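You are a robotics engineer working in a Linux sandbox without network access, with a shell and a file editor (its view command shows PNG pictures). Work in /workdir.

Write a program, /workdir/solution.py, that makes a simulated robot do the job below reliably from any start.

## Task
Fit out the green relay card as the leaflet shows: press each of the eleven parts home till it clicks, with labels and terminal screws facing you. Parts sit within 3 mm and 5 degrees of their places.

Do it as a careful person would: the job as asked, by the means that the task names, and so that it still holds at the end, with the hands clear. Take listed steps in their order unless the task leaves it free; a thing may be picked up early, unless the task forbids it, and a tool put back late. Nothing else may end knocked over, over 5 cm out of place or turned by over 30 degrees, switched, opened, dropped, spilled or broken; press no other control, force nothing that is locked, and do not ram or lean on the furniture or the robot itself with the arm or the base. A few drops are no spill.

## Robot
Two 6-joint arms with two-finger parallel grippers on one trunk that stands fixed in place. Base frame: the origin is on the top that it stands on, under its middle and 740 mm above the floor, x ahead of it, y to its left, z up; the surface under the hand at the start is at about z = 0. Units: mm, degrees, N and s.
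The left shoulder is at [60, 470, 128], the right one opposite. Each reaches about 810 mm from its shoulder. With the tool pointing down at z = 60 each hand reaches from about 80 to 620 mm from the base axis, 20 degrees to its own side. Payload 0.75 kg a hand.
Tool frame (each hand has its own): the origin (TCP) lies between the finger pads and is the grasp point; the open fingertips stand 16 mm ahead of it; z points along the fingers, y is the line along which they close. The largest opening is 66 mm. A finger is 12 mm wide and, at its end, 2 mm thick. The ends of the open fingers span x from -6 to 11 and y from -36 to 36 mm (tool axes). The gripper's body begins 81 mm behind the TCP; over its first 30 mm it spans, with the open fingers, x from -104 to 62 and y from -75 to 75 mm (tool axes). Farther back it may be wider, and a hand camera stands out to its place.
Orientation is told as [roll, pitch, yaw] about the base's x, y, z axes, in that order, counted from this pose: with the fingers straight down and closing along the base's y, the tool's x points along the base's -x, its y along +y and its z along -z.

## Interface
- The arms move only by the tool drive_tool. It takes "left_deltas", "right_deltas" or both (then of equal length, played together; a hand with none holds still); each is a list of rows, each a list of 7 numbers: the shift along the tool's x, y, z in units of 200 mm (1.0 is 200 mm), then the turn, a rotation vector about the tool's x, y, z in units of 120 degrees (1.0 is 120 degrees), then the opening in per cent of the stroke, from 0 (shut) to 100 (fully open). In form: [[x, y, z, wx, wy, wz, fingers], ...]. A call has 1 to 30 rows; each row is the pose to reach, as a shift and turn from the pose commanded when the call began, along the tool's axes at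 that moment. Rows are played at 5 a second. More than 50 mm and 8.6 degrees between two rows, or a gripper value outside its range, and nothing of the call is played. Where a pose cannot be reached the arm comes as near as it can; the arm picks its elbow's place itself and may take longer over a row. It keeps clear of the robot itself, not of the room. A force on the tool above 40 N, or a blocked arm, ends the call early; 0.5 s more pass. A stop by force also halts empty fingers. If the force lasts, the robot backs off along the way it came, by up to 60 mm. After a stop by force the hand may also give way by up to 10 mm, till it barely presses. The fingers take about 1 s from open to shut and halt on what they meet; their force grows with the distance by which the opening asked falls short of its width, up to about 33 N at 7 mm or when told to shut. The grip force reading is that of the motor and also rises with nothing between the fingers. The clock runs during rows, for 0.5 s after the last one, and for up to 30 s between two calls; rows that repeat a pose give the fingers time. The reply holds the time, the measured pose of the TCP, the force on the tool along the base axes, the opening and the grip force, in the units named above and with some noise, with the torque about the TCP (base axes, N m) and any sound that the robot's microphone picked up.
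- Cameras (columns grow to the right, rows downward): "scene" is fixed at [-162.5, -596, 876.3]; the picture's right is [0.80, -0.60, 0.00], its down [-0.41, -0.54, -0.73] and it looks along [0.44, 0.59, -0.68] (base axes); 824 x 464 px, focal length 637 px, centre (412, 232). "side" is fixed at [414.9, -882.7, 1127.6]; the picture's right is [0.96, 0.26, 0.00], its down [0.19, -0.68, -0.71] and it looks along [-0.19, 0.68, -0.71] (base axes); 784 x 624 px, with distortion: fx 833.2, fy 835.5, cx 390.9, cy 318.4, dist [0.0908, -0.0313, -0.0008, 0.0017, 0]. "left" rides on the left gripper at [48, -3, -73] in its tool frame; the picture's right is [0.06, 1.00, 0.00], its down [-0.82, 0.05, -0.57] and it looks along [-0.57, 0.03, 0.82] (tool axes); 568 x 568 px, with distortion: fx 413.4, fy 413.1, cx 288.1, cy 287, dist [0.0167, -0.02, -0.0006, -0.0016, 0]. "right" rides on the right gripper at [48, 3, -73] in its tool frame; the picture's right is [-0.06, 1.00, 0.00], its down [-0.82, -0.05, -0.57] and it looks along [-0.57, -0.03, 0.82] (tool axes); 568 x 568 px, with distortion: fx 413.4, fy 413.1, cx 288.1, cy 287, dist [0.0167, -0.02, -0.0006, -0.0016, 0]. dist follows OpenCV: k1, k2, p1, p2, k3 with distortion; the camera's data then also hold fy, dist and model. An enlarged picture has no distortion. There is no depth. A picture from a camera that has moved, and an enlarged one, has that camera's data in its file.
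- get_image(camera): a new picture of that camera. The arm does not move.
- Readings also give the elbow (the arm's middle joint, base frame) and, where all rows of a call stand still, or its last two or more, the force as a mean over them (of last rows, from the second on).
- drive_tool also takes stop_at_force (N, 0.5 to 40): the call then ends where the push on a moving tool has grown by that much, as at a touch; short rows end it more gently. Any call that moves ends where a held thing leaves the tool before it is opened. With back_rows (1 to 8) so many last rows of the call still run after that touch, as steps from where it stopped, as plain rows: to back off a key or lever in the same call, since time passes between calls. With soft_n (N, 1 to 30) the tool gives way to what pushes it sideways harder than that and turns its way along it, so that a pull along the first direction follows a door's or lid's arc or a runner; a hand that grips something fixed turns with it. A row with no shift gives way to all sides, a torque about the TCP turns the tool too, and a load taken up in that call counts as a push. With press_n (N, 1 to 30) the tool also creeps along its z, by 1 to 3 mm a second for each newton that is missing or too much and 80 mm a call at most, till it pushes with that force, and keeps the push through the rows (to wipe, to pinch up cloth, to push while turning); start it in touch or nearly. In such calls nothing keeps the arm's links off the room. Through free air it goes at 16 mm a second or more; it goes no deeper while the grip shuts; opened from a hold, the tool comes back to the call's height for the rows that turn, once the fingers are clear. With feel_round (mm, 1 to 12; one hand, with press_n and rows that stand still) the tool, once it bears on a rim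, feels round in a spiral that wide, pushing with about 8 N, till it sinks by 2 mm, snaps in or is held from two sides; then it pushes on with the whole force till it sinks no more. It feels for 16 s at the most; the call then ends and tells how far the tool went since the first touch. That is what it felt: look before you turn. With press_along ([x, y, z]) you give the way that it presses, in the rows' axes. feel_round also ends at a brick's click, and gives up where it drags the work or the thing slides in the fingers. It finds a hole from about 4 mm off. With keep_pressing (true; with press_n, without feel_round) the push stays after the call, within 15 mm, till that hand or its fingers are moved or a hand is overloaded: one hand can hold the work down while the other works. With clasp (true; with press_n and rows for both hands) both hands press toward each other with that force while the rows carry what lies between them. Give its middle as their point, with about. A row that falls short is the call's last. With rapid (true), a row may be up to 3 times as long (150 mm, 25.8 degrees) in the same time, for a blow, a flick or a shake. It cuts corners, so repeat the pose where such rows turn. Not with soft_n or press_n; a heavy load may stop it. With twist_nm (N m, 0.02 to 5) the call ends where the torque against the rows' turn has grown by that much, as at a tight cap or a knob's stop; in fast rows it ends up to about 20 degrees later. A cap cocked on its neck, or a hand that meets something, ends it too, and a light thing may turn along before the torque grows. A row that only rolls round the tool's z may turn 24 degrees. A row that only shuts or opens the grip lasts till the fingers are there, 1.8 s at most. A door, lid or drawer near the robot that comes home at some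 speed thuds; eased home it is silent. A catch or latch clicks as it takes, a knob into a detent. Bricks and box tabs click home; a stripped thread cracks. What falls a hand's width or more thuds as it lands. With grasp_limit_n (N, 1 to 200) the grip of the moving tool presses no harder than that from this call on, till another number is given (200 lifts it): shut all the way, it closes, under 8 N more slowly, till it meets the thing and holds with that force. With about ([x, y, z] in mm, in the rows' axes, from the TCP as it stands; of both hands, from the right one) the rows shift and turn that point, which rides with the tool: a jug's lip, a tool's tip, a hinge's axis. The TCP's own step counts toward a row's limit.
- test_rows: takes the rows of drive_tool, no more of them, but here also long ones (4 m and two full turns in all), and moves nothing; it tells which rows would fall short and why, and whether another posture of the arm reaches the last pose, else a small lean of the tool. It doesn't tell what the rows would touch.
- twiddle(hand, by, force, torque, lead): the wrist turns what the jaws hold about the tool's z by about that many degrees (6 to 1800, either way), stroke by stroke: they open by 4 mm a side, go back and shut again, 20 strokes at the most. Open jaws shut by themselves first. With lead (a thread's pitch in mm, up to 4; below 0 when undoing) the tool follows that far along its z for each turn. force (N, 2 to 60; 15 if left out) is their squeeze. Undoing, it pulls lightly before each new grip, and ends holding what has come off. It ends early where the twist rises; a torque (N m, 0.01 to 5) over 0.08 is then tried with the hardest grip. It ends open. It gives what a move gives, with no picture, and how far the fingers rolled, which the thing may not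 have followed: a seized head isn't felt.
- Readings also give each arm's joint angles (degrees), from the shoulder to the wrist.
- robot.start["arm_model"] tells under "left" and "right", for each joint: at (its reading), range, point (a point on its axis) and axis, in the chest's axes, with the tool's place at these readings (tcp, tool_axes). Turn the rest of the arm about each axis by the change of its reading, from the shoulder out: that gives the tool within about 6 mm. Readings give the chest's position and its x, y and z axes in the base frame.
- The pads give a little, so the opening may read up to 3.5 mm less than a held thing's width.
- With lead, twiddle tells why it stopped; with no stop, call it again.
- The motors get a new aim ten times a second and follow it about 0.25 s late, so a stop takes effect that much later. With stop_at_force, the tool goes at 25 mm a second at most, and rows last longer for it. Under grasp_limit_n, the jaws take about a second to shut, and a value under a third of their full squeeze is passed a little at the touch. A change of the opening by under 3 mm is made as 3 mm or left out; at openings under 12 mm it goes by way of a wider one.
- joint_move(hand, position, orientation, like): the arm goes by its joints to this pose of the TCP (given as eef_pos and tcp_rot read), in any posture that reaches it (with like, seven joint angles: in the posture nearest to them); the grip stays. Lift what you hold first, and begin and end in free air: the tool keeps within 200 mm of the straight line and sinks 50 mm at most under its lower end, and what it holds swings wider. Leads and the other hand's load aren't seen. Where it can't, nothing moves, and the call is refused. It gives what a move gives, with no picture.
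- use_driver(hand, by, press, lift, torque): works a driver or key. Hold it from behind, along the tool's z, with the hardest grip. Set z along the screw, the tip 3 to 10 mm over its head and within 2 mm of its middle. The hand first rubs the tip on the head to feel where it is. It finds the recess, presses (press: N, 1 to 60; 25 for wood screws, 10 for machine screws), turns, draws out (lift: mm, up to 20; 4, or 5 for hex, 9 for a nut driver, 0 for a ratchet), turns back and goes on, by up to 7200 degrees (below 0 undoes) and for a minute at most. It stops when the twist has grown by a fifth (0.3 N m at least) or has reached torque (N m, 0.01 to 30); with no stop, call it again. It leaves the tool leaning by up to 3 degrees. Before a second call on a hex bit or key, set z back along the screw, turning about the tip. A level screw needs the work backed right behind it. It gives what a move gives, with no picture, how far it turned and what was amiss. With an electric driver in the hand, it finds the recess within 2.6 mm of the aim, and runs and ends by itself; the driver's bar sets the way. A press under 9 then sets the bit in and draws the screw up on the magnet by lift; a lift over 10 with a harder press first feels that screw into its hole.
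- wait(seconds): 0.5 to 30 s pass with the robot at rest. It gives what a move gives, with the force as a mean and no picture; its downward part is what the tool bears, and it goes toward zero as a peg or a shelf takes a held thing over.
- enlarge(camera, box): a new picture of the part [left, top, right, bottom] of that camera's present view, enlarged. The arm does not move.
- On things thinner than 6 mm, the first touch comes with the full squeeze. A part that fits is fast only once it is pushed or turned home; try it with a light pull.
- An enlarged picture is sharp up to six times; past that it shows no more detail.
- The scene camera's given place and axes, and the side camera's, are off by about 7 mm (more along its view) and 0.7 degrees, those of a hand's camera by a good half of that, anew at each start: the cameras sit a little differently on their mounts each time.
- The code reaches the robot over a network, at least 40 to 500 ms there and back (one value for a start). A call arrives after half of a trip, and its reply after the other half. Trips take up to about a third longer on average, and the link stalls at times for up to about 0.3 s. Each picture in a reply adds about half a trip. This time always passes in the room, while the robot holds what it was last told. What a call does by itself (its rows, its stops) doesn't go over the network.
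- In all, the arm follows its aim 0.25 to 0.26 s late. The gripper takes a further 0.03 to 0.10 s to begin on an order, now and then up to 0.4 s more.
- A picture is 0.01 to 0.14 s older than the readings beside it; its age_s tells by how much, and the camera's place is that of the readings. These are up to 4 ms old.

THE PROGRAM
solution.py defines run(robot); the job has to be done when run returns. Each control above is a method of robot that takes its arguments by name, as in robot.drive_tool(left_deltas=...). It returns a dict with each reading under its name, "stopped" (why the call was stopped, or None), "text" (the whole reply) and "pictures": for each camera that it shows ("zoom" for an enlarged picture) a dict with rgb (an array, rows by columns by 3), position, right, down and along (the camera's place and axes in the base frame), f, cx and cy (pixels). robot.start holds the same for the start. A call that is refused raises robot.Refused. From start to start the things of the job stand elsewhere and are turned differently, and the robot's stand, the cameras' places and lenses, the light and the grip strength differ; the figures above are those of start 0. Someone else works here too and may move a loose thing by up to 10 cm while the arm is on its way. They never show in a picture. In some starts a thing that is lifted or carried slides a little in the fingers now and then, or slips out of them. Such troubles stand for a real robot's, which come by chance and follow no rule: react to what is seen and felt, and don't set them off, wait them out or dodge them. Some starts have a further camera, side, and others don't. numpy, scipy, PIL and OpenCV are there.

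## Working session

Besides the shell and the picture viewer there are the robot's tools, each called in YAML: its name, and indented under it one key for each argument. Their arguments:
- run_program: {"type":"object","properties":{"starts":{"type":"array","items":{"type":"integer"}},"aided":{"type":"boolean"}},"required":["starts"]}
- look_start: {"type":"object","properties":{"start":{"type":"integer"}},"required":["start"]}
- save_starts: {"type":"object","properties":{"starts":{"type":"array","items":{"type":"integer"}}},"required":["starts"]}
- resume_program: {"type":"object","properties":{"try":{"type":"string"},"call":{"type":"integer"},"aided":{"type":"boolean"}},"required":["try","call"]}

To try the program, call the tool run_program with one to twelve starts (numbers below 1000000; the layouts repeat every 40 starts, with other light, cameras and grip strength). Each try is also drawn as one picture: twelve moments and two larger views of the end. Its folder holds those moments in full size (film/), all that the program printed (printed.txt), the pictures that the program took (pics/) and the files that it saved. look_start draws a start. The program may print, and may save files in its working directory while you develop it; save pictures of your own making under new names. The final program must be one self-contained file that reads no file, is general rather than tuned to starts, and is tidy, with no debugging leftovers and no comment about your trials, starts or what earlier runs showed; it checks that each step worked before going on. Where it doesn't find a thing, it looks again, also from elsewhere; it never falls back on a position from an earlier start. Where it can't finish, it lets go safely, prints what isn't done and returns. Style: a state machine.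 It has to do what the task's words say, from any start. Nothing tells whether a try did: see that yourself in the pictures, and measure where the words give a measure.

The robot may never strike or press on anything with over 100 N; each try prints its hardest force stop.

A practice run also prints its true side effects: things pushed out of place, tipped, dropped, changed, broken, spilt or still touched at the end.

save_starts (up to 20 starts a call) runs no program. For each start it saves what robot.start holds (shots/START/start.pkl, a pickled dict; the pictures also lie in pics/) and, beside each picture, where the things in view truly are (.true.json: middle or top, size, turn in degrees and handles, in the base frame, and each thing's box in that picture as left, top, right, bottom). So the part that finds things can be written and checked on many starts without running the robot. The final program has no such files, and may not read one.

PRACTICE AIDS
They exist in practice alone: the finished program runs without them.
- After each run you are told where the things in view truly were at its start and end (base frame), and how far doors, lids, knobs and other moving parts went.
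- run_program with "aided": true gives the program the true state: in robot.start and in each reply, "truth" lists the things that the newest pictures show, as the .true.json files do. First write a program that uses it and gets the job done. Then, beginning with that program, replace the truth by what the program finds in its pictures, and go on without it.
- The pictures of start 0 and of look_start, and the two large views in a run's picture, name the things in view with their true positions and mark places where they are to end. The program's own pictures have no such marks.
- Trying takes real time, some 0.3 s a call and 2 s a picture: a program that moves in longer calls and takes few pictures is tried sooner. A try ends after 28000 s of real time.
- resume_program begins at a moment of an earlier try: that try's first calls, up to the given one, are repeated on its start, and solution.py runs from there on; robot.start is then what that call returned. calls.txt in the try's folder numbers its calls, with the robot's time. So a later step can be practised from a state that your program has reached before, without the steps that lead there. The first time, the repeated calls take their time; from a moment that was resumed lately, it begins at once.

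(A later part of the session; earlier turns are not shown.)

```bash
cd /workdir && cat src/s80_handle.py src/s90_main.py src/devlog.py dev/live.py dev/xs.py solution.py
```

```text
from s75_plan import *


# ---------------------------------------------------------------- handling a part

def heights(frame, points):
    return apply(frame, points[:, :3])[:, 2]


def surroundings(shape, frame, border):
    return apply(frame, shape.middle) + (shape.radius + border) * spread_directions(20)


def pick(bench, part, move):
    """Takes a part off the table.  Gives it as a thing in the tool's frame."""
    arm, kind = move.arm, part.kind
    fingers = finger_balls(move.opening)
    goal = part.frame @ move.grasp
    up = way_out(goal)
    depth = (heights(part.frame, kind.shape.corners).max() - heights(goal, fingers).min()) / up[2]
    arm.opening = move.opening
    bench.go(arm, shift(up * (depth + 22)) @ goal)
    shot = bench.look(arm, surroundings(kind.shape, part.frame, 14))
    view = among(shot, bench.known(part), part.middle, kind.shape.radius + 10)
    rating, frame = rated([view], kind, part.frame, belief((4, 4, 2), (DEG, DEG, 3 * DEG)))
    DEV('pregrasp', rating, difference(frame, part.frame))
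    SNAP(f'pregrasp {rating:.2f}', view, kind.shape, frame)
    if rating < 0.5 or kind.gap(frame, part.frame)[1] > 12 * DEG:
        raise Trouble('it no longer lies as it did')

    goal = frame @ move.grasp
    play = (move.opening - move.hold.width) / 2
    arm.line_up(shift(up * (depth + 2)) @ goal, min(play / 2.5, kind.shape.radius / 12))
    to_table = heights(part.frame @ move.grasp, fingers).min() < 1.5
    arm.move(shift(-up * 1.5 * to_table) @ goal)
    DEV('down', arm.miss(), to_table=to_table, force=arm.force)
    if -arm.miss()[2] > 3 + 1.5 * to_table:
        raise Trouble('the fingers did not get down beside it')
    held = inv(arm.tool) @ frame
    arm.grip(0)
    DEV('shut', arm.gap, arm.squeeze, arm.miss(), width=move.hold.width)
    arm.move(shift(up * (depth + 8)) @ arm.tool, stride=9)
    DEV('lifted', arm.gap, arm.squeeze)
    if not holding(arm, move.hold):
        raise Trouble('the fingers did not get hold of it')
    return Thing(kind.shape, centred(held, move.hold))


def holding(arm, hold):
    return max(hold.width - 5, 1) < arm.gap < hold.width + 3


def centred(held, hold):
    """A part's pose in the tool's frame once the fingers have squared it up."""
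    normal = held[:3, hold.axis] * np.sign(held[1, hold.axis])
    middle = apply(held, hold.middle)
    return pose(rot(np.cross(normal, EY)), middle * (1, 0, 1)) @ shift(-middle) @ held


def check_load(bench, move, kind, load):
    """Looks how the part sits in the fingers, and where the card is."""
    arm = move.arm
    if not holding(arm, move.hold):
        raise Trouble('it has slipped out of the fingers')
    shot = bench.look(arm, surroundings(load.shape, arm.tool @ load.frame, 45 if move.seats else 10))
    if move.seats and not bench.register(shot, load):
        raise Trouble('the card does not show as it should')

    sight = np.r_[unit(apply(shot.tool, load.middle) - shot.camera[:3, 3]), 0, 0, 0]

    def reading(angle, slide, freedom):
        start = shot.tool @ pose(rot(EY * angle * DEG), TIP + slide) @ shift(-TIP) @ load.frame
        at_tips = carry(start[:3, 3], apply(shot.tool, TIP), np.eye(3))
        prior = belief((1.5, 0.4, 1.5), np.array([1, freedom, 1]) * DEG, shot.tool[:3, :3]) + 6 * np.outer(sight, sight)
        rating, frame = rated([shot], kind, start, at_tips.T @ prior @ at_tips)
        slip = np.array(kind.gap(inv(shot.tool) @ frame, load.frame))
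        return rating - min(slip @ (0.012, 0.004 / DEG), 0.16), rating, frame

    ways = [reading(0, 0, 1.5)] + [reading(angle, 0, 8) for angle in (0, -6, 6)]
    if max(way[0] for way in ways) < 0.72:
        ways += [reading(angle, 4 * slide, 8) for angle in (0, -15, 15, -30, 30) for slide in (0, EX, -EX, EZ, -EZ)]
    _, rating, frame = max(ways, key=lambda way: way[0])
    DEV('in hand', rating, len(ways), first=ways[0][1], slip=difference(inv(shot.tool) @ frame, load.frame), gap=arm.gap)
    SNAP(f'held {rating:.2f}', shot, kind.shape, frame)
    if rating < 0.45:
        raise Trouble('it has turned in the fingers')
    load.frame = inv(shot.tool) @ frame


def let_go(arm, opening):
    """Opens the fingers and draws them off the part."""
    arm.drive([arm.tool], 1)
    arm.grip(opening)
    arm.move(shift(way_out(arm.tool) * 35) @ arm.tool, stride=7)


def set_down(bench, part, move, load):
    """Lays the held part on the table."""
    arm = move.arm
    goal = move.target @ inv(load.frame)
    goal[2, 3] += max(-clearance(goal, finger_balls(move.opening), [])[0], 0)
    arm.move(shift(0, 0, 6) @ goal, shift(0, 0, -1) @ goal, stride=3)
    DEV('set down', arm.miss(), force=arm.force)
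    part.frame = arm.tool @ load.frame
    part.frame[2, 3] -= heights(part.frame, part.shape.corners).min()
    let_go(arm, move.hold.width + 14)


def seat_error(kind, frame, seat):
    """How a pose differs from the seated one, along the card's axes."""
    return min((difference(inv(seat) @ frame @ twin, np.eye(4)) for twin in kind.twins), key=lambda step: norm(step[3:]))


def is_in(kind, error):
    """Whether a part with this error is past the mouth of its socket."""
    return error[2] < kind.travel / 2 and norm(error[:2]) < 2.5 and norm(error[3:]) < 8 * DEG


def rock(arm, foot):
    """Bears down lightly and pushes to all sides in turn, so that the part slides down the socket's bevel."""
    angles = np.arange(13) * 1.0
    sideways = 3.0 * np.minimum(np.minimum(angles + 1, angles[::-1]) / 2, 1)
    arm.push(np.c_[sideways * np.cos(angles), sideways * np.sin(angles), np.full(len(angles), -3.0)], foot)


def enter(bench, part, move, load):
    """Sets the part, held over its socket, into it."""
    arm, kind = move.arm, part.kind
    arm.heard, misses = '', 0
    for _ in range(8):
        check_load(bench, move, kind, load)
        aside = 1.3 * (misses > 1) * rot(EZ * 2.4 * misses)[0]
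        goal, foot = shift(aside) @ move.target @ inv(load.frame), load.frame[:3, 3]
        above = shift(0, 0, kind.travel + 8) @ goal
        if (slack(arm, arm.linkage.solve(goal)) < -4 * DEG
                or clearance(goal, hand_balls(move.hold.width), bench.fixed_blocks())[0] < -2):
            raise Trouble('it has slid too far in the fingers')
        if apart(above, arm.tool)[1] < 5 * DEG:
            arm.line_up(shift(0, 0, kind.travel + 2.5) @ goal, 1.0, foot)
            arm.move(goal, stride=2)
            error = seat_error(kind, arm.tool @ load.frame, move.target)
            DEV('enter', error, force=arm.force)
            if not is_in(kind, error) and norm(arm.miss(foot)[:2]) < 2:
                rock(arm, foot)
                error = seat_error(kind, arm.tool @ load.frame, move.target)
                DEV('rocked', error, force=arm.force)
            if is_in(kind, error):
                return
            misses += 1
        arm.move(shift(0, 0, max((above - arm.tool)[2, 3], 0)) @ arm.tool, above, rest=1)
    raise Trouble('it does not go into its socket')


def has_clicked(arm):
    return arm.heard.rfind('snap') > arm.heard.rfind('pop')


def bear_down(arm, point):
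    """Presses straight down at a point on the tool, harder and harder, till it clicks or gives way."""
    start = apply(arm.tool, point)
    for forces in ((6, 12, 17), (22, 26), (30, 32), (35,)):
        if has_clicked(arm) or arm.force[2] > 35 or norm(apply(arm.tool, point) - start) > 7:
            break
        stopped = arm.push(-np.outer(forces, EZ), point)
        DEV('   press', forces[-1], apply(arm.tool, point) - start, force=arm.force, gap=arm.gap, stopped=stopped)
        if stopped:
            break


def press_held(part, move, load):
    """Presses the part home through the grip and lets go."""
    arm = move.arm
    part.frame = arm.tool @ load.frame
    bear_down(arm, apply(load.frame, part.kind.crown))
    DEV('pressed', has_clicked(arm), seat_error(part.kind, arm.tool @ load.frame, move.target))
    let_go(arm, move.hold.width + 6)


def press_by_fingertips(bench, part):
    """Presses a part that stands in its socket home with the shut fingers.  Gives the arm that did."""
    crown = apply(part.frame, part.kind.crown)
    tools = np.array([pose(bench.card[:3, :3] @ tool_axes(yaw * DEG), crown) @ shift(-TIP) for yaw in range(0, 360, 30)])
    costs = [body_crowding(tools, strain(arm, tools, 0), bench.fixed_blocks(part)) + np.abs(tools[:, :3, 0] @ bench.card[:3, 1])
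             + norm(crown - arm.linkage.shoulder) / 200 for arm in bench.arms]
    side, index = np.unravel_index(np.argmin(costs), np.shape(costs))
    arm, goal = bench.arms[side], tools[index]
    arm.opening, arm.heard = 0, ''
    bench.go(arm, shift(0, 0, 20) @ goal)
    bench.register(bench.look(arm))
    arm.line_up(shift(0, 0, 4) @ goal, 1.2)
    arm.move(shift(0, 0, -2) @ goal, stride=2)
    bear_down(arm, TIP)
    arm.drive([arm.tool], 1)
    arm.move(shift(0, 0, 25) @ arm.tool)
    arm.grip(FULL_GAP)
    return arm


def measure_seat(bench, arm, part, seat):
    """Looks how a part sits on its socket.  Gives its error, or None if it does not show there."""
    shot = bench.look(arm, surroundings(part.shape, seat, 35))
    bench.register(shot)
    view = among(shot, bench.known(part), part.middle, part.shape.radius + 10)
    rating, frame = max((rated([view], part.kind, start, belief((0.7, 0.7, 4), 2 * DEG))
                         for start in (seat, part.frame, shift(0, 0, 3) @ seat)), key=lambda way: way[0])
    DEV('seat', rating, seat_error(part.kind, frame, seat))
    SNAP(f'seat {rating:.2f}', view, part.shape, frame)
    if rating < 0.5:
        return None
    part.frame = frame
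    return seat_error(part.kind, frame, seat)
from s80_handle import *


# ---------------------------------------------------------------- the job

MOST_PICKS, MOST_MISHAPS = 12, 10


class State(Enum):
    SURVEY = auto()
    CHOOSE = auto()
    SEARCH = auto()
    INSPECT = auto()
    PICK = auto()
    SET_DOWN = auto()
    ENTER = auto()
    PRESS = auto()
    VERIFY = auto()
    PRESS_AGAIN = auto()
    RECOVER = auto()
    FINISH = auto()
    DONE = auto()


class Job:
    """The state machine.  Each state is the method of its name, which gives the next state."""

    def __init__(self, robot):
        self.bench, self.setbacks = Bench(robot), (Trouble, robot.Refused)
        self.state, self.waiting = State.SURVEY, list(self.bench.parts)
        self.part = self.seat = self.last_seen = self.arm = self.move = self.load = None
        self.failures, self.picks, self.presses, self.mishaps = [], 0, 0, 0

    def step(self):
        DEV('==', self.state.name, self.part and self.part.kind.name)
        try:
            self.state = getattr(self, self.state.name.lower())()
        except self.setbacks as setback:
            print(f'{self.part.kind.name if self.part else "work place"}: {setback}')
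            DEV('TROUBLE', setback)
            self.mishaps += 1
            self.state = State.RECOVER

    def survey(self):
        survey(self.bench)
        return State.CHOOSE

    def choose(self):
        if not self.waiting:
            return State.FINISH
        self.part = self.waiting.pop(0)
        self.seat, self.last_seen = self.bench.card @ shift(self.part.seat), self.bench.card[:3, 3]
        self.failures, self.picks, self.mishaps = [], 0, 0
        return State.SEARCH

    def search(self):
        if self.part.frame is None:
            search(self.bench, self.part, self.last_seen)
        return State.INSPECT

    def inspect(self):
        self.last_seen = self.part.middle
        if not inspect(self.bench, self.part):
            self.bench.refuted.append((self.part.kind, self.last_seen))
            self.part.frame = None
            raise Trouble('it is not where it was thought to be')
        if is_in(self.part.kind, seat_error(self.part.kind, self.part.frame, self.seat)) and self.presses < 3:
            return State.PRESS_AGAIN
        return State.PICK if self.picks < MOST_PICKS else State.CHOOSE

    def pick(self):
        self.picks, self.presses = self.picks + 1, 0
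        self.move = Planner(self.bench, self.part, self.seat, self.failures).next_move()
        if self.move is None:
            raise Trouble('the fingers have no room to take it')
        DEV('move', self.move.arm.side, self.move.cost, self.move.seats, self.move.grasp, self.move.opening, self.move.target)
        self.arm = self.move.arm
        self.failures.append((self.arm, self.part.frame @ self.move.grasp))
        self.load = pick(self.bench, self.part, self.move)
        self.part.frame = None
        return State.ENTER if self.move.seats else State.SET_DOWN

    def carry(self, height):
        self.bench.go(self.arm, shift(0, 0, height) @ self.move.target @ inv(self.load.frame), self.load)

    def set_down(self):
        self.carry(18)
        check_load(self.bench, self.move, self.part.kind, self.load)
        set_down(self.bench, self.part, self.move, self.load)
        self.load = None
        return State.INSPECT

    def enter(self):
        self.carry(self.part.kind.travel + 10)
        enter(self.bench, self.part, self.move, self.load)
        return State.PRESS

    def press(self):
        press_held(self.part, self.move, self.load)
        self.load = None
        return State.VERIFY

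    def verify(self):
        error = measure_seat(self.bench, self.arm, self.part, self.seat)
        if has_clicked(self.arm) and (error is None or norm(error[:3]) < 3):
            self.part.frame, self.part.home = self.seat, True
            return State.CHOOSE
        return State.INSPECT

    def press_again(self):
        self.presses += 1
        self.arm = press_by_fingertips(self.bench, self.part)
        return State.VERIFY

    def recover(self):
        """Lays down what is still held, and frees the hand."""
        if self.mishaps > MOST_MISHAPS + 3:
            return State.FINISH
        if self.load and self.arm.opening == 0 and self.arm.gap > 1:
            self.move.target = resting_place(self.bench, self.arm, self.part.kind, self.load)
            self.carry(25)
            set_down(self.bench, self.part, self.move, self.load)
        elif self.load:
            self.last_seen = self.arm.tool[:3, 3]
        self.load = None
        if self.part is None:
            return State.SURVEY if self.mishaps < 3 else State.FINISH
        return State.SEARCH if self.mishaps < MOST_MISHAPS else State.CHOOSE

    def finish(self):
        for arm in self.bench.arms:
            try:
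                self.bench.park(arm)
            except self.setbacks as setback:
                print(f'The {arm.side} hand is not back at its place: {setback}')
        missing = [part.kind.name for part in self.bench.parts if not part.home]
        print('Not fitted: ' + ', '.join(missing) if missing else 'All eleven parts are home.')
        return State.DONE


def run(robot):
    job = Job(robot)
    while job.state is not State.DONE:
        job.step()
import numpy as np,time,cv2
T0=time.time(); N=[0]; ON=[True]; CALLS=[0]
def fmt(v):
    if isinstance(v,np.ndarray) or isinstance(v,(list,tuple)) and v and isinstance(v[0],(float,np.floating)):
        v=np.array(v,float)
        if v.shape==(4,4): v=np.r_[v[:3,3],cv2.Rodrigues(v[:3,:3].copy())[0].ravel()]
        if v.shape==(6,): v=v*[1,1,1,57.3,57.3,57.3]; return '['+' '.join(f'{x:.1f}' for x in v[:3])+' | '+' '.join(f'{x:.1f}' for x in v[3:])+']'
        return '['+' '.join(f'{x:.2f}' if abs(x)<2 else f'{x:.1f}' for x in v.ravel())+']'
    return f'{v:.2f}' if isinstance(v,(float,np.floating)) else str(v)
def DEV(*a,**k):
    if ON[0]:
        with open('log.txt','a') as f: print(f'{time.time()-T0:4.0f} #{CALLS[0]}',*map(fmt,a),*(f'{n}={fmt(v)}' for n,v in k.items()),file=f)
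def SNAP(tag,view,shape,frame):
    if not ON[0]: return
    import ex
    N[0]+=1; cv2.imwrite(f'x{N[0]:03d}_{tag.split()[0]}.jpg',ex.crop(view,[(shape,frame)],380,half=1.35*shape.radius+8,label=f'{N[0]} {tag}')); DEV('   snap',N[0],tag)
import sys; sys.path[:0]=['/workdir/dev']
import ex
from ex import *
from s90_main import *
import traceback
def save(job):
    r=job.setbacks; job.setbacks=None; checkpoint(job); job.setbacks=r
def go(robot,resume=None,until=None,tweak=None):
    if resume is None:
        r=Counted(robot,0); job=Job(r)
    elif isinstance(resume[0],int):
        b=rebuilt(resume[0]); job=Job.__new__(Job); attach(robot,b,resume[1]); b.refuted=[]
        job.__dict__.update(bench=b,state=State.CHOOSE,waiting=list(b.parts),part=None,seat=None,last_seen=None,arm=None,move=None,load=None,failures=[],picks=0,presses=0,mishaps=0)
    else:
        job=restore(*resume); attach(robot,job.bench,resume[1])
    job.setbacks=(Trouble,robot.Refused)
    if tweak: tweak(job)
    try:
        while job.state is not State.DONE and not (until and until(job)):
            save(job); job.step()
        save(job)
    except Exception:
        DEV(traceback.format_exc()); print(traceback.format_exc())
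def true(arm,name):
    o=arm.robot.get_image(camera=arm.side); t=o['truth']
    if isinstance(t,dict): t=t.get('things') or [x for v in t.values() for x in (v['things'] if isinstance(v,dict) else v)]
    return ' '.join(f"T{x['centre']} yaw {x['yaw']} tilt {x['tilt']}" for x in t if name in x['name'])
def load(robot,run,n):
    job=restore(run,n); attach(robot,job.bench,n); job.setbacks=(Trouble,robot.Refused); return job
import glob,json,re
def recall(run,call,gap=None,side=None):
    """job at the last checkpoint before a call, and the shot of that call"""
    d=f'/workdir/runs/{run}'; calls=[int(l.split()[0]) for l in open(d+'/calls.txt') if 'enlarge' in l]
    files=sorted(glob.glob(d+'/pics/*_zoom.png'),key=lambda f:int(f.split('/')[-1].split('_')[0])); f=dict(zip(calls[::-1],files[::-1]))[call]
    job=restore(run,max(n for n in (int(re.findall(r'ck(\d+)',c)[0]) for c in glob.glob(d+'/ck*.pkl')) if n<call))
    info={}
    try: info=json.loads([l for l in open(d+'/looks.txt') if l.startswith(f'{call} ')][0].split(' ',1)[1])
    except Exception: pass
    b=job.bench; a=getattr(b,side or info.get('side') or job.arm.side)
    data=json.load(open(f.replace('.png','.json'))); data['rgb']=cv2.imread(f)[:,:,::-1].copy()
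    a.local_offsets=np.array(info.get('local',np.zeros(6))); a.gap=gap if gap is not None else info.get('gap',a.gap)
    a.read_joints=a.linkage.solve(camera_pose(data)@inv(a.told_mount))
    return job,a.placed(Shot(None,[Picture(data,a.balance)],arm=a,joints=a.read_joints,gap=a.gap))
_look=Arm.look
def _logged(self,*a,**k):
    s=_look(self,*a,**k)
    with open('looks.txt','a') as f: print(devlog.CALLS[0],json.dumps(dict(side=self.side,gap=self.gap,local=self.local_offsets.tolist())),file=f)
    return s
Arm.look=_logged
def remount(b):
    c=b.calibration
    for a in b.arms:
        m=c.mounts[a][0]; C=carry(m[:3,3],TIP,np.eye(3)); c.mounts[a]=m,C.T@belief(.05,.4*DEG)@C
    for _ in range(4): c.improve()
import sys,glob,cv2
sys.path.insert(0,'/workdir/dev'); import ba
ims=[]
for a in sys.argv[1:]:
    run,*sel=a.split(':'); d=glob.glob(f'/workdir/runs/{run}*' if '_' not in run else f'/workdir/runs/{run.replace("_","_start")}')[0]
    for f in sorted(glob.glob(d+'/x*.jpg')):
        n=int(f.split('/x')[-1][:3]); tag=f.split('_')[-1][:-4]
        if not sel or any(s==tag or s[0].isdigit() and int(s.split('-')[0])<=n<=int(s.split('-')[-1]) for s in sel[0].split(',')): ims.append(cv2.imread(f))
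ba.sheet(ims,min(len(ims),5 if len(ims)<16 else 7),sc=1 if len(ims)<16 else .72)
import sys; sys.path.insert(0,'/workdir/dev')
from live import *
def run(robot):
    j=load(robot,'020_start0',155); a=j.arm; b=j.bench; p=j.part; old=a.mount; remount(b)
    j.load.frame=centred(a.mount@inv(old)@j.load.frame,j.move.hold); j.seat=b.card@shift(p.seat); j.move.target=j.seat@turn(EZ*np.pi)
    a.jump(shift(0,0,10)@a.tool)
    j.carry(17); check_load(b,j.move,p.kind,j.load)
    T=j.move.target@inv(j.load.frame)
    j.load.frame=inv(T)@j.seat@shift(0,1.2,2)@turn(EX*6*DEG)@turn(EZ*np.pi)
    foot=j.load.frame[:3,3]; err=lambda: seat_error(p.kind,a.tool@j.load.frame,j.seat)
    for tw in (np.pi,0,0):
        j.move.target=j.seat@turn(EZ*tw); j.carry(17); b.register(b.look(a),j.load); a.heard=''
        goal=j.move.target@inv(j.load.frame)
        a.line_up(shift(0,0,9.5)@goal,.8,foot)
        for z in(4,2,0):
            a.move(shift(0,0,z)@goal,stride=2); DEV('down',z,err(),a.force,true(a,'beige'))
        for f in (2,4,6,9,12):
            if has_clicked(a): break
            a.play([a.command_for(a.goal,-f*EZ,foot)],1); DEV(f,err(),a.force)
        DEV(true(a,'beige'))
        a.move(shift(0,0,25)@a.tool); DEV('up',err(),a.force)
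```

```bash
cd /workdir && cat dev/ex.py && ls runs && cat runs/024*/log.txt | tail -50 && tail -5 runs/024*/calls.txt
```

```text
import sys; sys.path[:0]=['/workdir/src','/workdir/dev']
from s80_handle import *
import devlog
import pickle,time,ba
np.set_printoptions(precision=2,suppress=True,linewidth=200)
U=np.array([1,1,1,1/DEG,1/DEG,1/DEG])
def aimat(arm,P,dist,yaw,pitch=0,roll=0,ray=(-.45,0,.89)):
    R=tool_axes(yaw*DEG,pitch*DEG)@rot(EX*roll*DEG); return pose(R,np.array(P,float)-R@(arm.mount[:3,3]+np.array(ray)*dist))
def calibrate(robot):
    a=Arm(robot,'left'); cal=Calibration([a]); C=pose(rot(-EZ*np.pi/2),(252,70,0))
    for k,(d,y,p,r) in enumerate(((300,-80,0,0),(230,-170,10,0),(200,10,15,0),(170,-60,20,10),(230,-70,-15,-10))):
        a.jump(aimat(a,(250,80,16),d,y,p,r)); a.drive([],1); s=a.look()
        if k==0: cal.find_mount(a,s); a.placed(s)
        f=fit_shape([s],CARD,C if cal.card is None else cal.card,[20,16,12,8,4,2,1,1],2,belief(30,.1))
        if f.quality<.65: f=fit_shape([s],CARD,f.frame,[12,8,6,4,2,1,1],2,belief(30,.1))
        if f.quality<.65: print('bad',f.quality); continue
        cal.add(s,f); print('cal',round(f.quality,2),a.offsets/DEG,difference(a.mount,a.told_mount)*U,cal.card[:3,3])
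    print(np.array(cal.misses)*U)
    return a,cal
N=[0]
def snap(s,items,tag):
    N[0]+=1; cv2.imwrite(f'x{N[0]:03d}_{tag}.png',ba.draw(s,items,reach=.7))
def settle(a,goal,tol=.6,n=6,off=np.eye(4),gain=.8,ztol=1.2):
    for i in range(n):
        e=difference(goal@off,a.tool@off); print('  settle',e*U,a.force)
        if norm(e[:2])<tol and abs(e[2])<ztol: return True
        a.trim=a.trim+e*([gain]*3+[.3]*3); a.move(goal)
def locate(a,shape,xy,bases,yaw=-60,pitch=15):
    P=np.r_[xy,10]; a.jump(aimat(a,P,210,yaw,pitch)); a.drive([],1)
    s=a.look(P+grid_points((-40,-40,-10),(40,40,40),100)); best=[]
    w=Window(s,s.pictures[0],P+[0,0,8],70,.7)
    for B in bases:
        for y in range(0,360,8):
            F=turn(EZ*y*DEG)@B; c=apply(F,shape.corners); F=shift(np.r_[xy,0]-np.r_[apply(F,shape.middle)[:2],c[:,2].min()])@F
            best.append(w.match(shape,F,16))
    best.sort(key=lambda b:-b[0])
    f=max((fit_shape([s],shape,F,[3,2,1.5,1,.7],1,belief((5,5,.7),(.03,.03,.2))) for _,F in best[:4]),key=lambda f:f.quality)
    print('located',best[0][0],f.quality,f.frame[:3,3]); snap(s,[(shape,f.frame)],'loc'); return f.frame
def inhand(a,shape,G,tag,cal=None):
    s=a.look(apply(a.tool@G,shape.corners),40)
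    f=fit_shape([s],shape,s.tool@G,[3,2,1.5,1,.7,.5],.7,belief(3,.1)); G2=inv(s.tool)@f.frame
    print(tag,'q',round(f.quality,2),'slip',difference(G2,G)*U,'sd',np.sqrt(np.diag(np.linalg.inv(f.information)))*U,'gap',a.gap,a.squeeze)
    if cal: print('   in card',difference(inv(cal.card)@f.frame,np.eye(4))*U)
    snap(s,[(shape,f.frame)],tag); return G2
def keep(name,**k):
    a=k['a']; r=a.robot; a.robot=None; pickle.dump(k,open('/workdir/dev/'+name+'.pkl','wb')); a.robot=r
def back(robot,name):
    k=pickle.load(open('/workdir/dev/'+name+'.pkl','rb')); k['a'].robot=robot; k['a'].read(robot.start); return k
def sound(a):
    t=[l for l in a.heard.split('\n') if not l.startswith(('left_','right_','time_s','chest','left joints allow','right joints allow')) and l]; a.heard=''; return t
def loadshot(a,f,gap):
    import json
    d=json.load(open(f.replace('.png','.json'))); d['rgb']=cv2.imread(f)[:,:,::-1].copy()
    return a.placed(Shot(None,[Picture(d)],arm=a,joints=a.linkage.solve(camera_pose(d)@inv(a.told_mount)),gap=gap))
def survey(start):
    import glob
    import s70_bench; s70_bench.Thing=Thing
    b,shots=pickle.load(open(sorted(glob.glob(f'/workdir/runs/*_start{start}/survey.pkl'))[-1],'rb'))
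    for s in shots:
        s.arm.placed(s)
        if not hasattr(s.arm,'balance'): s.arm.balance=colour_balance(s,b.card)
        s.pictures[0].set_balance(s.arm.balance)
    return b,shots
def truth(start):
    import glob,json
    T={}
    for f in glob.glob(f'/workdir/shots/{start%40}/pics/*.true.json'):
        for t in json.load(open(f))['things']: T[t['name'],tuple(t['centre'])]=t
    return list(T.values())
def crop(view,items,size=230,half=None,reach=.8,label=''):
    pic=view.pictures[0]; shape,F=items[0]; c=apply(inv(view.camera)@F,shape.middle); r=pic.f*(half or 1.5*shape.radius)/c[2]; at=pic.pixels(c); sc=size/2/r
    im=cv2.warpAffine(pic.rgb[:,:,::-1],np.array([[sc,0,size/2-sc*at[0]],[0,sc,size/2-sc*at[1]]]),(size,size),flags=cv2.INTER_CUBIC)
    for shape,frame in items:
        o=view.outline(shape,frame,shape.radius/12 if shape.radius<50 else 2)
        if not len(o.points): continue
        uv=(pic.pixels(apply(inv(view.camera)@frame,o.points))-at)*sc+size/2
        pl,m,g=find_edges(view,frame,o,reach); e=dot(pl,apply(frame,o.points)-view.camera[:3,3]); ok=(m>.2)&(np.abs(e)<np.hypot(.3,.7*g))
        for q,good in zip(uv,ok): cv2.circle(im,(int(q[0]*16),int(q[1]*16)),12,(0,255,255) if good else (255,0,255),-1,cv2.LINE_AA,4)
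    cv2.putText(im,label,(2,12),0,.42,(0,0,0),3); cv2.putText(im,label,(2,12),0,.42,(255,255,255),1)
    return im
KIND={k.name:k for k in KINDS}

def rebuilt(start):
    """Bench after the survey, with things and parts."""
    import os
    b,shots=survey(start); f=f'/workdir/dev/cache/b{start}.pkl'
    for a in b.arms: a.turning=np.zeros(6)
    b.parts=[Part(k.shape,None,k,s) for k in KINDS for s in k.seats]; b.refuted=[]
    b.stand+=[rod((60,y,0),(60,y,22),110) for y in(470,-470)]
    S=[LEAFLET,WALL,HOLDER,TRAY]
    if not os.path.exists(f):
        b.things=find_leaflets(shots,b.card)+[t for t in(find_box(shots,HOLDER,'black'),find_box(shots,TRAY,'red')) if t]
        spot_parts(b,shots,.45)
        pickle.dump(([(S.index(t.shape),t.frame) for t in b.things],[p.frame for p in b.parts]),open(f,'wb'))
    T,P=pickle.load(open(f,'rb')); b.things=[Thing(S[i],F) for i,F in T]
    for p,F in zip(b.parts,P): p.frame=F
    return b
class Counted:
    def __init__(s,r,n=0): s.r=r; s.start=r.start; s.Refused=r.Refused; devlog.CALLS[0]=n
    def __getattr__(s,k):
        f=getattr(s.r,k)
        def g(**a):
            devlog.CALLS[0]+=1; o=f(**a)
            for l in o['text'].split('\n'):
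                if l.startswith('heard'): DEV('  SOUND',l)
            return o
        return g
def attach(robot,b,n=0):
    r=Counted(robot,n)
    for a in b.arms: a.robot=r; a.read(robot.start)
    return b

FIXED=[CARD,HOLDER,TRAY,LEAFLET,WALL]+KINDS+[k.shape for k in KINDS]+[h for k in KINDS for h in k.holds]
class Pk(pickle.Pickler):
    def persistent_id(s,o):
        if isinstance(o,Counted): return -1
        if isinstance(o,(Shape,Kind,Hold)):
            for i,f in enumerate(FIXED):
                if f is o: return i
class Un(pickle.Unpickler):
    def persistent_load(s,i): return None if i<0 else FIXED[i]
def checkpoint(o):
    n=devlog.CALLS[0]; Pk(open(f'ck{n}.pkl','wb')).dump(o); return n
def restore(run,n): return Un(open(f'/workdir/runs/{run}/ck{n}.pkl','rb')).load()
003_start0
004_start0
005_start0
006_start0
007_start0
008_start0
009_start0
010_start0
011_start0
012_start0
013_start0
013_start1
013_start34
014_start0
014_start34
015_start1
015_start13
015_start16
015_start19
015_start22
015_start26
015_start30
015_start37
015_start39
015_start8
016_start0
017_start0
018_start0
018_start1
018_start2
018_start3
019_start0
020_start0
021_start0
022_start0
023_start0
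024_start0
  13 #159 register q=0.79 support=530.92 tool=[0.3 0.3 -0.2 | -0.1 0.2 -0.1]
  13 #159 in hand 0.66 29 first=0.62 slip=[-2.8 0.2 -2.2 | -0.2 4.5 0.1] gap=3.80
  13 #159    snap 1 held 0.66
  17 #161 register q=0.81 support=496.31 tool=[0.2 0.4 -0.2 | -0.2 0.3 -0.0]
  19 #162    line up [-1.07 -0.70 -0.22] [-1.1 -0.8 -0.2 | 0.2 -0.0 -0.0] force=[0.70 -1.20 2.3]
  20 #163    line up [-0.03 -1.21 0.71] [0.0 -1.1 0.7 | -0.3 0.1 -0.0] force=[-1.50 1.60 -0.60]
  21 #164    line up [0.19 -0.12 -0.10] [0.2 -0.1 -0.1 | -0.1 0.1 0.0] force=[-0.70 0.70 -1.20]
  24 #166 down 4 [0.1 -0.2 6.9 | 0.1 -0.2 -0.0] [0.40 1.30 4.5] T[252.0, 119.0, 37.0] yaw -90.0 tilt 1
  27 #168 down 2 [-0.1 -0.2 6.0 | 0.1 -0.2 0.1] [-0.60 1.80 9.2] T[252.0, 119.0, 37.0] yaw -90.0 tilt 1
  29 #170 down 0 [-0.1 -0.2 4.3 | 0.2 -0.4 0.1] [-0.60 3.1 10.9] T[252.0, 119.0, 35.0] yaw -90.0 tilt 1
  31 #171 2 [-0.1 -0.3 4.0 | 0.2 -0.5 -0.1] [-0.60 2.2 13.0]
  32 #172 4 [0.1 -0.5 2.8 | 0.1 -0.4 -0.1] [-2.6 4.5 16.5]
  34 #173 6 [0.0 -0.5 2.7 | 0.1 -0.3 -0.1] [-1.40 3.5 19.9]
  35 #174 9 [-0.0 -0.5 2.7 | 0.1 -0.4 -0.1] [-2.1 2.8 26.0]
  36 #175 12 [0.0 -0.5 2.7 | 0.1 -0.4 -0.0] [-1.40 4.0 26.3]
  38 #176 T[252.0, 119.0, 33.0] yaw -90.0 tilt 1
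  40 #177 up [0.5 -0.3 28.6 | 0.4 -0.6 -0.5] [-0.50 -1.00 -1.10]
  50 #180 register q=0.82 support=551.42 tool=[-0.4 0.3 -0.2 | -0.1 -0.2 -0.1]
  51 #181    line up [1.10 -0.01 -0.01] [1.1 -0.1 -0.0 | 0.1 0.1 0.3] force=[0.00 0.10 1.20]
  53 #182    line up [1.17 -0.15 0.77] [1.1 -0.1 0.8 | -0.0 -0.2 -0.1] force=[-0.70 3.3 0.50]
  54 #183    line up [0.31 0.93 -1.12] [0.3 0.9 -1.1 | -0.0 -0.0 0.0] force=[0.50 -0.80 -0.10]
  57 #185 down 4 [1.2 -0.8 6.9 | -0.1 -0.1 -0.2] [-1.40 -0.30 9.8] T[250.0, 117.0, 38.0] yaw 90.0 tilt 1
  60 #187 down 2 [1.9 -0.2 6.8 | 0.1 -0.3 -0.3] [-2.4 2.0 12.4] T[251.0, 116.0, 38.0] yaw 90.0 tilt 2
  63 #189 down 0 [2.4 0.1 6.9 | 0.5 -0.6 -0.5] [-3.2 1.50 15.8] T[251.0, 116.0, 38.0] yaw 90.0 tilt 2
  64 #190 2 [2.9 0.6 7.0 | 0.6 -0.8 -0.4] [-3.4 3.0 20.5]
  65 #191 4 [2.9 0.6 7.0 | 0.6 -0.9 -0.5] [-2.4 1.80 19.2]
  66 #192 6 [2.9 0.6 7.0 | 0.6 -0.9 -0.6] [-2.2 2.1 20.2]
  67 #193 9 [2.9 0.6 6.9 | 0.6 -0.9 -0.4] [-1.40 0.90 22.5]
  68 #194 12 [2.9 0.6 6.9 | 0.6 -0.9 -0.3] [-0.80 -0.30 25.7]
  70 #195 T[251.0, 116.0, 38.0] yaw 90.0 tilt 2
  72 #196 up [4.4 -0.8 32.9 | 0.4 -1.3 -0.6] [-1.20 -0.60 -2.6]
  75 #198 register q=0.83 support=554.53 tool=[-0.5 -0.0 -0.2 | -0.1 -0.1 -0.1]
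  77 #199    line up [0.69 0.31 0.52] [0.7 0.3 0.5 | -0.1 0.0 -0.1] force=[0.60 -1.10 1.20]
  79 #201 down 4 [-0.3 0.8 6.4 | 0.3 -0.1 0.3] [-1.30 0.60 6.9] T[252.0, 119.0, 37.0] yaw 91.0 tilt 1
  82 #203 down 2 [-0.1 0.9 5.5 | 0.2 -0.2 -0.2] [-2.1 4.4 11.7] T[252.0, 119.0, 36.0] yaw 90.0 tilt 1
  85 #205 down 0 [-0.1 0.8 4.5 | 0.2 -0.2 -0.3] [-1.50 2.8 10.9] T[252.0, 119.0, 35.0] yaw 90.0 tilt 1
  87 #206 2 [-0.2 0.8 2.7 | 0.3 -0.1 -0.2] [-1.90 5.1 13.8]
  88 #207 4 [-0.3 0.8 2.7 | 0.2 -0.1 -0.1] [-0.70 3.4 16.1]
  89 #208 6 [-0.2 0.7 2.7 | 0.2 -0.2 -0.2] [0.60 1.00 16.9]
  90 #209 9 [-0.1 0.7 2.7 | 0.2 -0.2 -0.2] [0.80 0.10 16.7]
  91 #210 12 [-0.2 0.7 2.7 | 0.2 -0.2 -0.2] [-0.10 2.1 22.4]
  93 #211 T[252.0, 119.0, 33.0] yaw 90.0 tilt 1
  94 #212 up [-0.4 0.4 27.3 | 0.2 -0.2 -0.1] [1.20 -0.10 -2.7]
208 361.6 s drive_tool
209 362.6 s drive_tool
210 363.7 s drive_tool
211 363.9 s get_image
212 365.6 s drive_tool
```

```bash
cd /workdir && cat runs/020*/log.txt | cut -c1-220 | head -150
```

```text
   1 #39 == CHOOSE None
   1 #39 == SEARCH processor module
   1 #39 == INSPECT processor module
  11 #42 register q=0.00 support=0.00 tool=[0.0 0.0 0.0 | -0.0 -0.0 -0.0]
  13 #42 inspect processor module [0.76 0.49 0.48 0.47] [371.1 266.1 -0.1 | -0.0 -0.2 10.8] moved=[2.7 0.06]
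  13 #42    snap 1 inspect 0.76
  13 #42 == PICK processor module
  13 #42 move left 0.47 True [-10.0 -3.5 33.3 | 127.3 127.3 0.0] 38.00 [244.9 12.2 16.0 | 0.0 0.0 -89.8]
  19 #44 pregrasp 0.87 [-1.1 0.1 0.8 | -0.0 0.0 -0.1]
  19 #44    snap 2 pregrasp 0.87
  21 #45    line up [-0.52 0.35 -0.20] [-0.5 0.3 -0.2 | 0.2 0.1 0.2] force=[0.60 0.40 0.90]
  23 #46 down [-0.81 0.28 -0.22] to_table=False force=[0.70 -1.10 2.4]
  25 #47 shut 22.80 33.50 [-0.28 -0.16 1.24] width=24.00
  26 #48 lifted 22.80 33.40
  26 #48 == ENTER processor module
  36 #50 register q=0.86 support=579.15 tool=[0.9 0.6 0.2 | -0.2 0.1 0.0]
  37 #50 in hand 0.88 4 first=0.88 slip=[0.2 0.6 -1.8 | -0.4 -0.0 -0.4] gap=22.80
  37 #50    snap 3 held 0.88
  40 #51    line up [-1.19 -0.16 0.99] [-1.1 -0.1 1.0 | -0.1 0.2 0.1] force=[-0.10 -0.60 0.90]
  42 #52    line up [0.92 -0.93 -1.64] [0.8 -0.8 -1.7 | -0.2 -0.2 0.1] force=[0.80 -2.4 -2.2]
  43 #53    line up [-1.20 -0.63 1.37] [-1.1 -0.6 1.4 | -0.0 0.1 0.1] force=[-0.30 2.5 -0.90]
  46 #54 enter [-0.6 0.3 1.1 | -0.0 0.1 0.1] force=[1.10 -0.20 5.1]
  46 #54 == PRESS processor module
  50 #55   SOUND heard: snap
  50 #55    press 17 [0.20 -0.27 -1.21] force=[1.00 -0.40 24.5] gap=22.80 stopped=None
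  50 #55 pressed True [-0.2 0.6 -0.1 | 0.2 -0.1 0.2]
  56 #58 == VERIFY processor module
  58 #59 register q=0.83 support=641.75 tool=[-0.1 0.1 0.0 | 0.0 0.1 0.0]
  58 #59 seat 0.86 [-0.0 -0.2 -0.2 | 0.0 -0.2 -0.1]
  58 #59    snap 4 seat 0.86
  58 #59 == CHOOSE processor module
  58 #59 == SEARCH red fuse
  58 #59 == INSPECT red fuse
  62 #61 register q=0.96 support=207.70 tool=[1.4 0.2 0.2 | -0.1 0.1 -0.0]
  63 #61 inspect red fuse [0.85 0.63 0.59 0.53] [120.6 -8.7 -0.4 | -110.4 30.2 109.6] moved=[3.7 0.05]
  63 #61    snap 5 inspect 0.85
  63 #61 == PICK red fuse
  65 #61 move left 4.27 False [-16.4 0.0 5.7 | 115.7 0.0 137.9] 32.60 [87.6 148.0 1.8 | -110.7 24.6 115.6]
  76 #63 pregrasp 0.87 [2.2 1.0 0.9 | 0.2 0.2 0.2]
  76 #63    snap 6 pregrasp 0.87
  79 #64    line up [1.31 0.78 0.42] [1.4 0.8 0.4 | 0.0 0.3 0.2] force=[0.50 -0.80 1.00]
  80 #65    line up [0.47 -0.66 -0.59] [0.4 -0.6 -0.6 | -0.0 -0.1 0.1] force=[1.00 -6.2 -1.60]
  81 #66 down [-0.37 -0.27 -0.88] to_table=True force=[-0.70 1.50 9.3]
  83 #67 shut 17.80 33.00 [-0.81 -0.30 -0.85] width=18.60
  85 #68 lifted 17.80 32.30
  85 #68 == SET_DOWN red fuse
  92 #70 in hand 0.93 4 first=0.93 slip=[0.4 0.5 -0.4 | -0.2 0.6 -0.1] gap=17.80
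  92 #70    snap 7 held 0.93
  96 #71 set down [-1.19 -0.11 -0.35] force=[1.10 -0.30 2.4]
 103 #74 == INSPECT red fuse
 107 #76 register q=0.80 support=119.74 tool=[-3.0 -1.1 4.0 | 0.1 0.5 0.2]
 108 #76 inspect red fuse [0.81 0.61 0.60 0.55] [86.5 145.5 2.4 | -113.2 24.8 113.7] moved=[3.4 0.04]
 108 #76    snap 8 inspect 0.81
 108 #76 == PICK red fuse
 108 #76 move left 3.59 True [-14.9 0.0 24.2 | 166.3 0.0 68.9] 32.60 [244.3 142.2 21.3 | 0.0 0.0 -89.8]
 114 #78 pregrasp 0.91 [2.5 2.4 -1.4 | -0.2 -0.1 -0.5]
 114 #78    snap 9 pregrasp 0.91
 116 #79    line up [1.18 0.25 0.35] [1.2 0.3 0.3 | -0.3 -0.1 -0.1] force=[-1.60 -1.20 1.50]
 117 #80    line up [0.71 0.38 0.12] [0.6 0.3 0.1 | 0.1 -0.2 0.1] force=[-0.70 -2.9 -1.70]
 119 #81 down [0.44 -0.40 -3.3] to_table=True force=[-2.0 9.1 17.7]
 121 #82 shut 17.80 33.00 [0.86 0.20 -3.3] width=18.60
 123 #83 lifted 17.80 32.60
 123 #83 == ENTER red fuse
 140 #86 register q=0.90 support=1242.53 tool=[-0.9 0.0 -0.3 | -0.0 0.1 -0.1]
 141 #86 in hand 0.62 29 first=0.59 slip=[-1.6 -0.6 -0.3 | 0.1 -4.1 -0.4] gap=17.80
 141 #86    snap 10 held 0.62
 144 #87    line up [0.94 0.29 -0.13] [0.9 0.4 -0.2 | -0.3 -0.0 0.1] force=[-0.70 -1.10 0.80]
 147 #88 enter [1.6 -0.2 5.0 | 0.3 -0.6 -0.1] force=[-3.7 4.3 11.0]
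 154 #89 rocked [1.2 1.4 2.0 | 0.2 -0.5 0.4] force=[0.60 -0.30 6.4]
 154 #89 == PRESS red fuse
 157 #90   SOUND heard: snap
 157 #90    press 17 [0.30 -0.15 -5.0] force=[-2.4 0.70 23.9] gap=17.90 stopped=None
 157 #90 pressed True [1.1 1.8 -3.0 | 0.6 0.2 0.8]
 164 #93 == VERIFY red fuse
 166 #94 register q=0.89 support=558.54 tool=[0.1 -0.0 0.0 | -0.0 -0.0 0.0]
 166 #94 seat 0.77 [0.2 0.3 -0.5 | 0.9 0.0 1.3]
 166 #94    snap 11 seat 0.77
 166 #94 == CHOOSE red fuse
 166 #94 == SEARCH beige fuse
 166 #94 == INSPECT beige fuse
 178 #97 register q=0.00 support=0.00 tool=[-0.0 -0.0 0.0 | -0.0 0.0 0.0]
 179 #97 inspect beige fuse [0.87 0.60 0.57 0.52] [152.9 -154.8 0.2 | 51.8 78.8 -51.6] moved=[2.9 0.03]
 179 #97    snap 12 inspect 0.87
 179 #97 == PICK beige fuse
 181 #97 move right 3.76 False [-16.5 0.0 16.5 | 0.0 90.0 0.0] 32.60 [445.6 -260.2 1.8 | -111.8 23.0 116.8]
 192 #99 pregrasp 0.91 [2.5 -1.1 1.2 | 0.4 0.6 -0.2]
 192 #99    snap 13 pregrasp 0.91
 194 #100    line up [0.38 0.68 -0.01] [0.5 0.7 -0.0 | -0.1 0.3 -0.1] force=[0.50 0.40 1.60]
 196 #101 down [-0.09 -0.62 -0.96] to_table=True force=[-0.40 0.40 1.50]
 197 #102 shut 17.80 33.00 [-1.68 -0.28 -0.67] width=18.60
 199 #103 lifted 17.80 32.90
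 199 #103 == SET_DOWN beige fuse
 221 #106 in hand 0.88 4 first=0.87 slip=[2.5 -1.4 -0.5 | 0.9 -1.7 0.8] gap=17.80
 221 #106    snap 14 held 0.88
 226 #107 set down [-1.15 0.37 0.29] force=[0.20 0.40 0.90]
 231 #110 == INSPECT beige fuse
 235 #112 register q=0.00 support=0.00 tool=[-0.0 -0.0 0.0 | 0.0 -0.0 -0.0]
 236 #112 inspect beige fuse [0.91 0.71 0.64 0.60] [445.5 -262.5 -0.5 | -114.5 23.6 115.0] moved=[3.6 0.04]
 236 #112    snap 15 inspect 0.91
 236 #112 == PICK beige fuse
 236 #112 move right 4.77 True [-17.3 0.0 23.4 | 169.2 0.0 61.6] 32.60 [244.4 116.2 21.3 | 0.0 -0.0 90.2]
 245 #115 pregrasp 0.96 [1.2 -0.4 2.1 | -0.0 -0.1 -0.2]
 245 #115    snap 16 pregrasp 0.96
 247 #116    line up [0.54 -0.50 0.39] [0.5 -0.4 0.3 | -0.3 -0.1 -0.0] force=[-0.20 0.40 1.00]
 248 #117 down [1.13 0.31 0.13] to_table=True force=[-4.7 -2.6 4.7]
 250 #118 shut 17.80 32.90 [0.60 0.29 0.13] width=18.60
 251 #119 lifted 17.80 32.70
 251 #119 == ENTER beige fuse
 262 #121 register q=0.91 support=1161.55 tool=[0.8 -0.4 -0.8 | 0.0 -0.0 -0.2]
 262 #121 in hand 0.66 29 first=0.66 slip=[0.6 -0.9 -0.6 | -1.1 0.0 -0.5] gap=17.80
 262 #121    snap 17 held 0.66
 265 #122    line up [1.20 -0.15 1.00] [1.2 -0.3 0.9 | 0.4 0.1 -0.3] force=[-2.3 -4.5 1.00]
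 267 #123    line up [-0.65 -0.99 0.04] [-0.7 -0.9 0.1 | -0.2 0.1 -0.1] force=[1.90 4.6 -2.0]
 269 #124    line up [-0.19 0.27 -0.45] [-0.2 0.3 -0.4 | -0.1 0.0 -0.1] force=[2.4 5.8 -1.40]
 271 #125 enter [1.4 0.1 6.2 | -0.3 -0.5 0.2] force=[-0.20 -2.1 6.9]
 275 #126 rocked [0.0 0.3 4.3 | -0.1 -0.4 0.2] force=[-0.30 -0.90 7.3]
 279 #128 register q=0.92 support=1165.68 tool=[-0.1 -0.1 -0.2 | 0.0 -0.0 0.0]
 280 #128 in hand 0.63 29 first=0.62 slip=[1.0 -0.1 1.6 | -0.2 4.8 0.0] gap=17.80
 280 #128    snap 18 held 0.63
 282 #129    line up [1.40 1.77 0.47] [1.3 1.7 0.5 | 0.0 -0.0 -0.2] force=[-0.90 -3.9 0.70]
 283 #130    line up [1.31 0.67 0.47] [1.2 0.6 0.5 | 0.0 -0.0 -0.3] force=[-1.60 -4.4 0.20]
 284 #131    line up [1.22 0.48 0.37] [1.1 0.5 0.4 | 0.0 -0.0 -0.3] force=[-1.70 -3.3 -0.30]
 286 #132 enter [0.5 0.5 3.3 | 0.1 -0.2 0.0] force=[-0.30 -1.60 5.3]
 286 #132 == PRESS beige fuse
 288 #133    press 17 [-0.43 -3.5 -5.3] force=[2.3 4.5 21.0] gap=17.80 stopped=None
 289 #134    press 26 [-1.93 -11.3 -18.1] force=[0.30 2.1 -0.40] gap=0.00 stopped=stopped in row 3 (right hand): the force on the tool passed its limit at 40 N (the readings are from after the stop); the commanded pose i
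 290 #134 pressed False [-11.7 3.1 -14.8 | 2.1 2.4 0.6]
 293 #137 == VERIFY beige fuse
 294 #138 register q=0.88 support=332.97 tool=[-0.6 0.0 -0.0 | 0.0 -0.1 -0.0]
 294 #138 seat 0.57 [2.6 1.1 -5.8 | -2.8 7.2 1.5]
 294 #138    snap 19 seat 0.57
 294 #138 == INSPECT beige fuse
 300 #140 register q=0.88 support=872.07 tool=[-0.3 -1.1 -1.7 | 0.0 -0.1 -0.1]
 300 #140 inspect beige fuse [0.93 0.66 0.64 0.57] [245.2 116.4 25.6 | 6.0 24.5 -87.4] moved=[9.5 0.27]
 300 #140    snap 20 inspect 0.93
 300 #140 == PICK beige fuse
 301 #140 move left 1.18 True [0.0 -4.9 29.1 | -124.7 -124.7 -5.4] 18.60 [244.4 116.2 21.3 | 0.0 -0.0 90.2]
 312 #144 pregrasp 0.49 [-1.0 -0.2 0.6 | -0.1 0.1 -0.3]
 312 #144    snap 21 pregrasp 0.49
 312 #144 TROUBLE it no longer lies as it did
 312 #144 == RECOVER beige fuse
 312 #144 == SEARCH beige fuse
 312 #144 == INSPECT beige fuse
 315 #146 register q=0.89 support=908.04 tool=[0.7 1.2 -0.5 | -0.2 0.2 0.1]
 316 #146 inspect beige fuse [0.93 0.71 0.64 0.55] [244.6 116.4 26.4 | 5.5 25.2 -87.6] moved=[0.94 0.01]
 316 #146    snap 22 inspect 0.93
 316 #146 == PICK beige fuse
 316 #146 move left 1.19 True [0.0 2.0 29.7 | -124.7 124.7 5.4] 18.60 [244.4 116.2 21.3 | 0.0 -0.0 90.2]
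 325 #149 pregrasp 0.78 [-0.3 0.5 0.3 | 0.0 -0.4 -0.1]
 325 #149    snap 23 pregrasp 0.78
```

```bash
cd /workdir && grep -h "stopped in" runs/*/log.txt runs/*/printed.txt | cut -c1-700 | sort | uniq | head -8; tail -22 runs/020*/log.txt | cut -c1-200; grep -h "line up" runs/02*/log.txt | wc -l
```

```text
 223 #87 feel (-2, 2) [5.2 10.7 -4.1 | 0.6 -0.6 0.3] [0.90 -2.7 4.9] stopped in row 2 (left hand): it sank and bears again, or is held from two sides; the commanded pose is now the measured one ['the left tool went since the first touch: [6.0, -2.8, -8.5]', 'stopped in row 2 (left hand): it sank and bears again, or is held from two sides; the commanded pose is now the measured one']
 259 #159    press 32 [0.35 -5.2 -0.91] force=[0.40 -0.30 0.80] gap=0.00 stopped=stopped in row 3 (left hand): the force on the tool passed its limit at 40 N (the readings are from after the stop); the commanded pose is now the measured one
 289 #134    press 26 [-1.93 -11.3 -18.1] force=[0.30 2.1 -0.40] gap=0.00 stopped=stopped in row 3 (right hand): the force on the tool passed its limit at 40 N (the readings are from after the stop); the commanded pose is now the measured one
-18 [ 0.66 -0.56 -0.35 -0.64 -0.45 -0.12] [-0.6  0.6  4.7] 26.8 ['stops so far: 1, the hardest at 42 N', 'stopped in row 4 (left hand): the force on the tool passed its limit at 42 N (the readings are from after the stop); the commanded pose is now the measured one'] stopped in row 4 (left hand): the force on the tool passed its limit at 42 N (the readings are from after the stop); the commanded pose is now the measured one
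STOP press stopped in row 3 (left hand): the force on the tool passed its limit at 45 N (the readings are from after the stop); the commanded pose is now the measured one
STOP press stopped in row 3 (left hand): the force on the tool passed its limit at 49 N (the readings are from after the stop); the commanded pose is now the measured one
STOP press stopped in row 3 (left hand): the force on the tool passed its limit at 53 N (the readings are from after the stop); the commanded pose is now the measured one
STOP press stopped in row 4 (left hand): the force on the tool passed its limit at 42 N (the readings are from after the stop); the commanded pose is now the measured one
 442 #188 shut 17.70 33.10 [1.97 -1.85 -1.20] width=18.60
 444 #189 lifted 17.70 32.80
 444 #189 == ENTER beige fuse
 458 #191 register q=0.89 support=1146.28 tool=[-0.6 0.1 -0.3 | -0.0 0.1 -0.1]
 459 #191 in hand 0.69 29 first=0.60 slip=[1.4 0.7 -3.5 | 0.7 1.7 0.9] gap=17.70
 459 #191    snap 30 held 0.69
 462 #192    line up [-0.91 -1.30 -0.47] [-0.7 -1.4 -0.4 | 0.2 0.4 -0.2] force=[-2.3 1.50 3.1]
 464 #193    line up [-0.99 -1.33 -0.32] [-1.0 -1.5 -0.2 | 0.3 0.2 0.2] force=[-1.90 3.3 4.5]
 466 #194    line up [-0.95 -1.09 -0.34] [-0.9 -1.2 -0.3 | 0.2 0.1 0.1] force=[-2.1 6.0 5.0]
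 468 #195 enter [1.2 0.8 6.4 | -0.2 -1.0 0.5] force=[-1.60 0.80 13.3]
 474 #196   SOUND heard: snap
 474 #196 rocked [0.8 0.7 3.4 | -0.0 -1.2 0.6] force=[-2.2 1.50 10.5]
 477 #197   SOUND heard: pop
 478 #198 register q=0.90 support=1109.65 tool=[-0.0 -0.4 0.1 | -0.0 0.0 0.0]
 479 #198 in hand 0.62 29 first=0.58 slip=[1.5 0.0 -0.7 | 0.1 2.9 -0.2] gap=17.80
 479 #198    snap 31 held 0.62
 482 #199    line up [-0.10 -0.87 -1.75] [-0.1 -1.0 -1.7 | 0.3 0.1 0.1] force=[-4.3 5.9 9.2]
 486 #200 enter [2.2 0.0 7.5 | 0.3 -1.3 -0.2] force=[-1.80 3.0 14.4]
 491 #202 register q=0.90 support=1103.06 tool=[0.2 0.1 0.1 | -0.0 -0.0 -0.0]
 491 #202 in hand 0.78 4 first=0.78 slip=[0.2 0.3 -4.8 | -0.1 -5.4 -0.4] gap=17.80
 491 #202    snap 32 held 0.78
 491 #202 TROUBLE it has slid too far in the fingers
56
```

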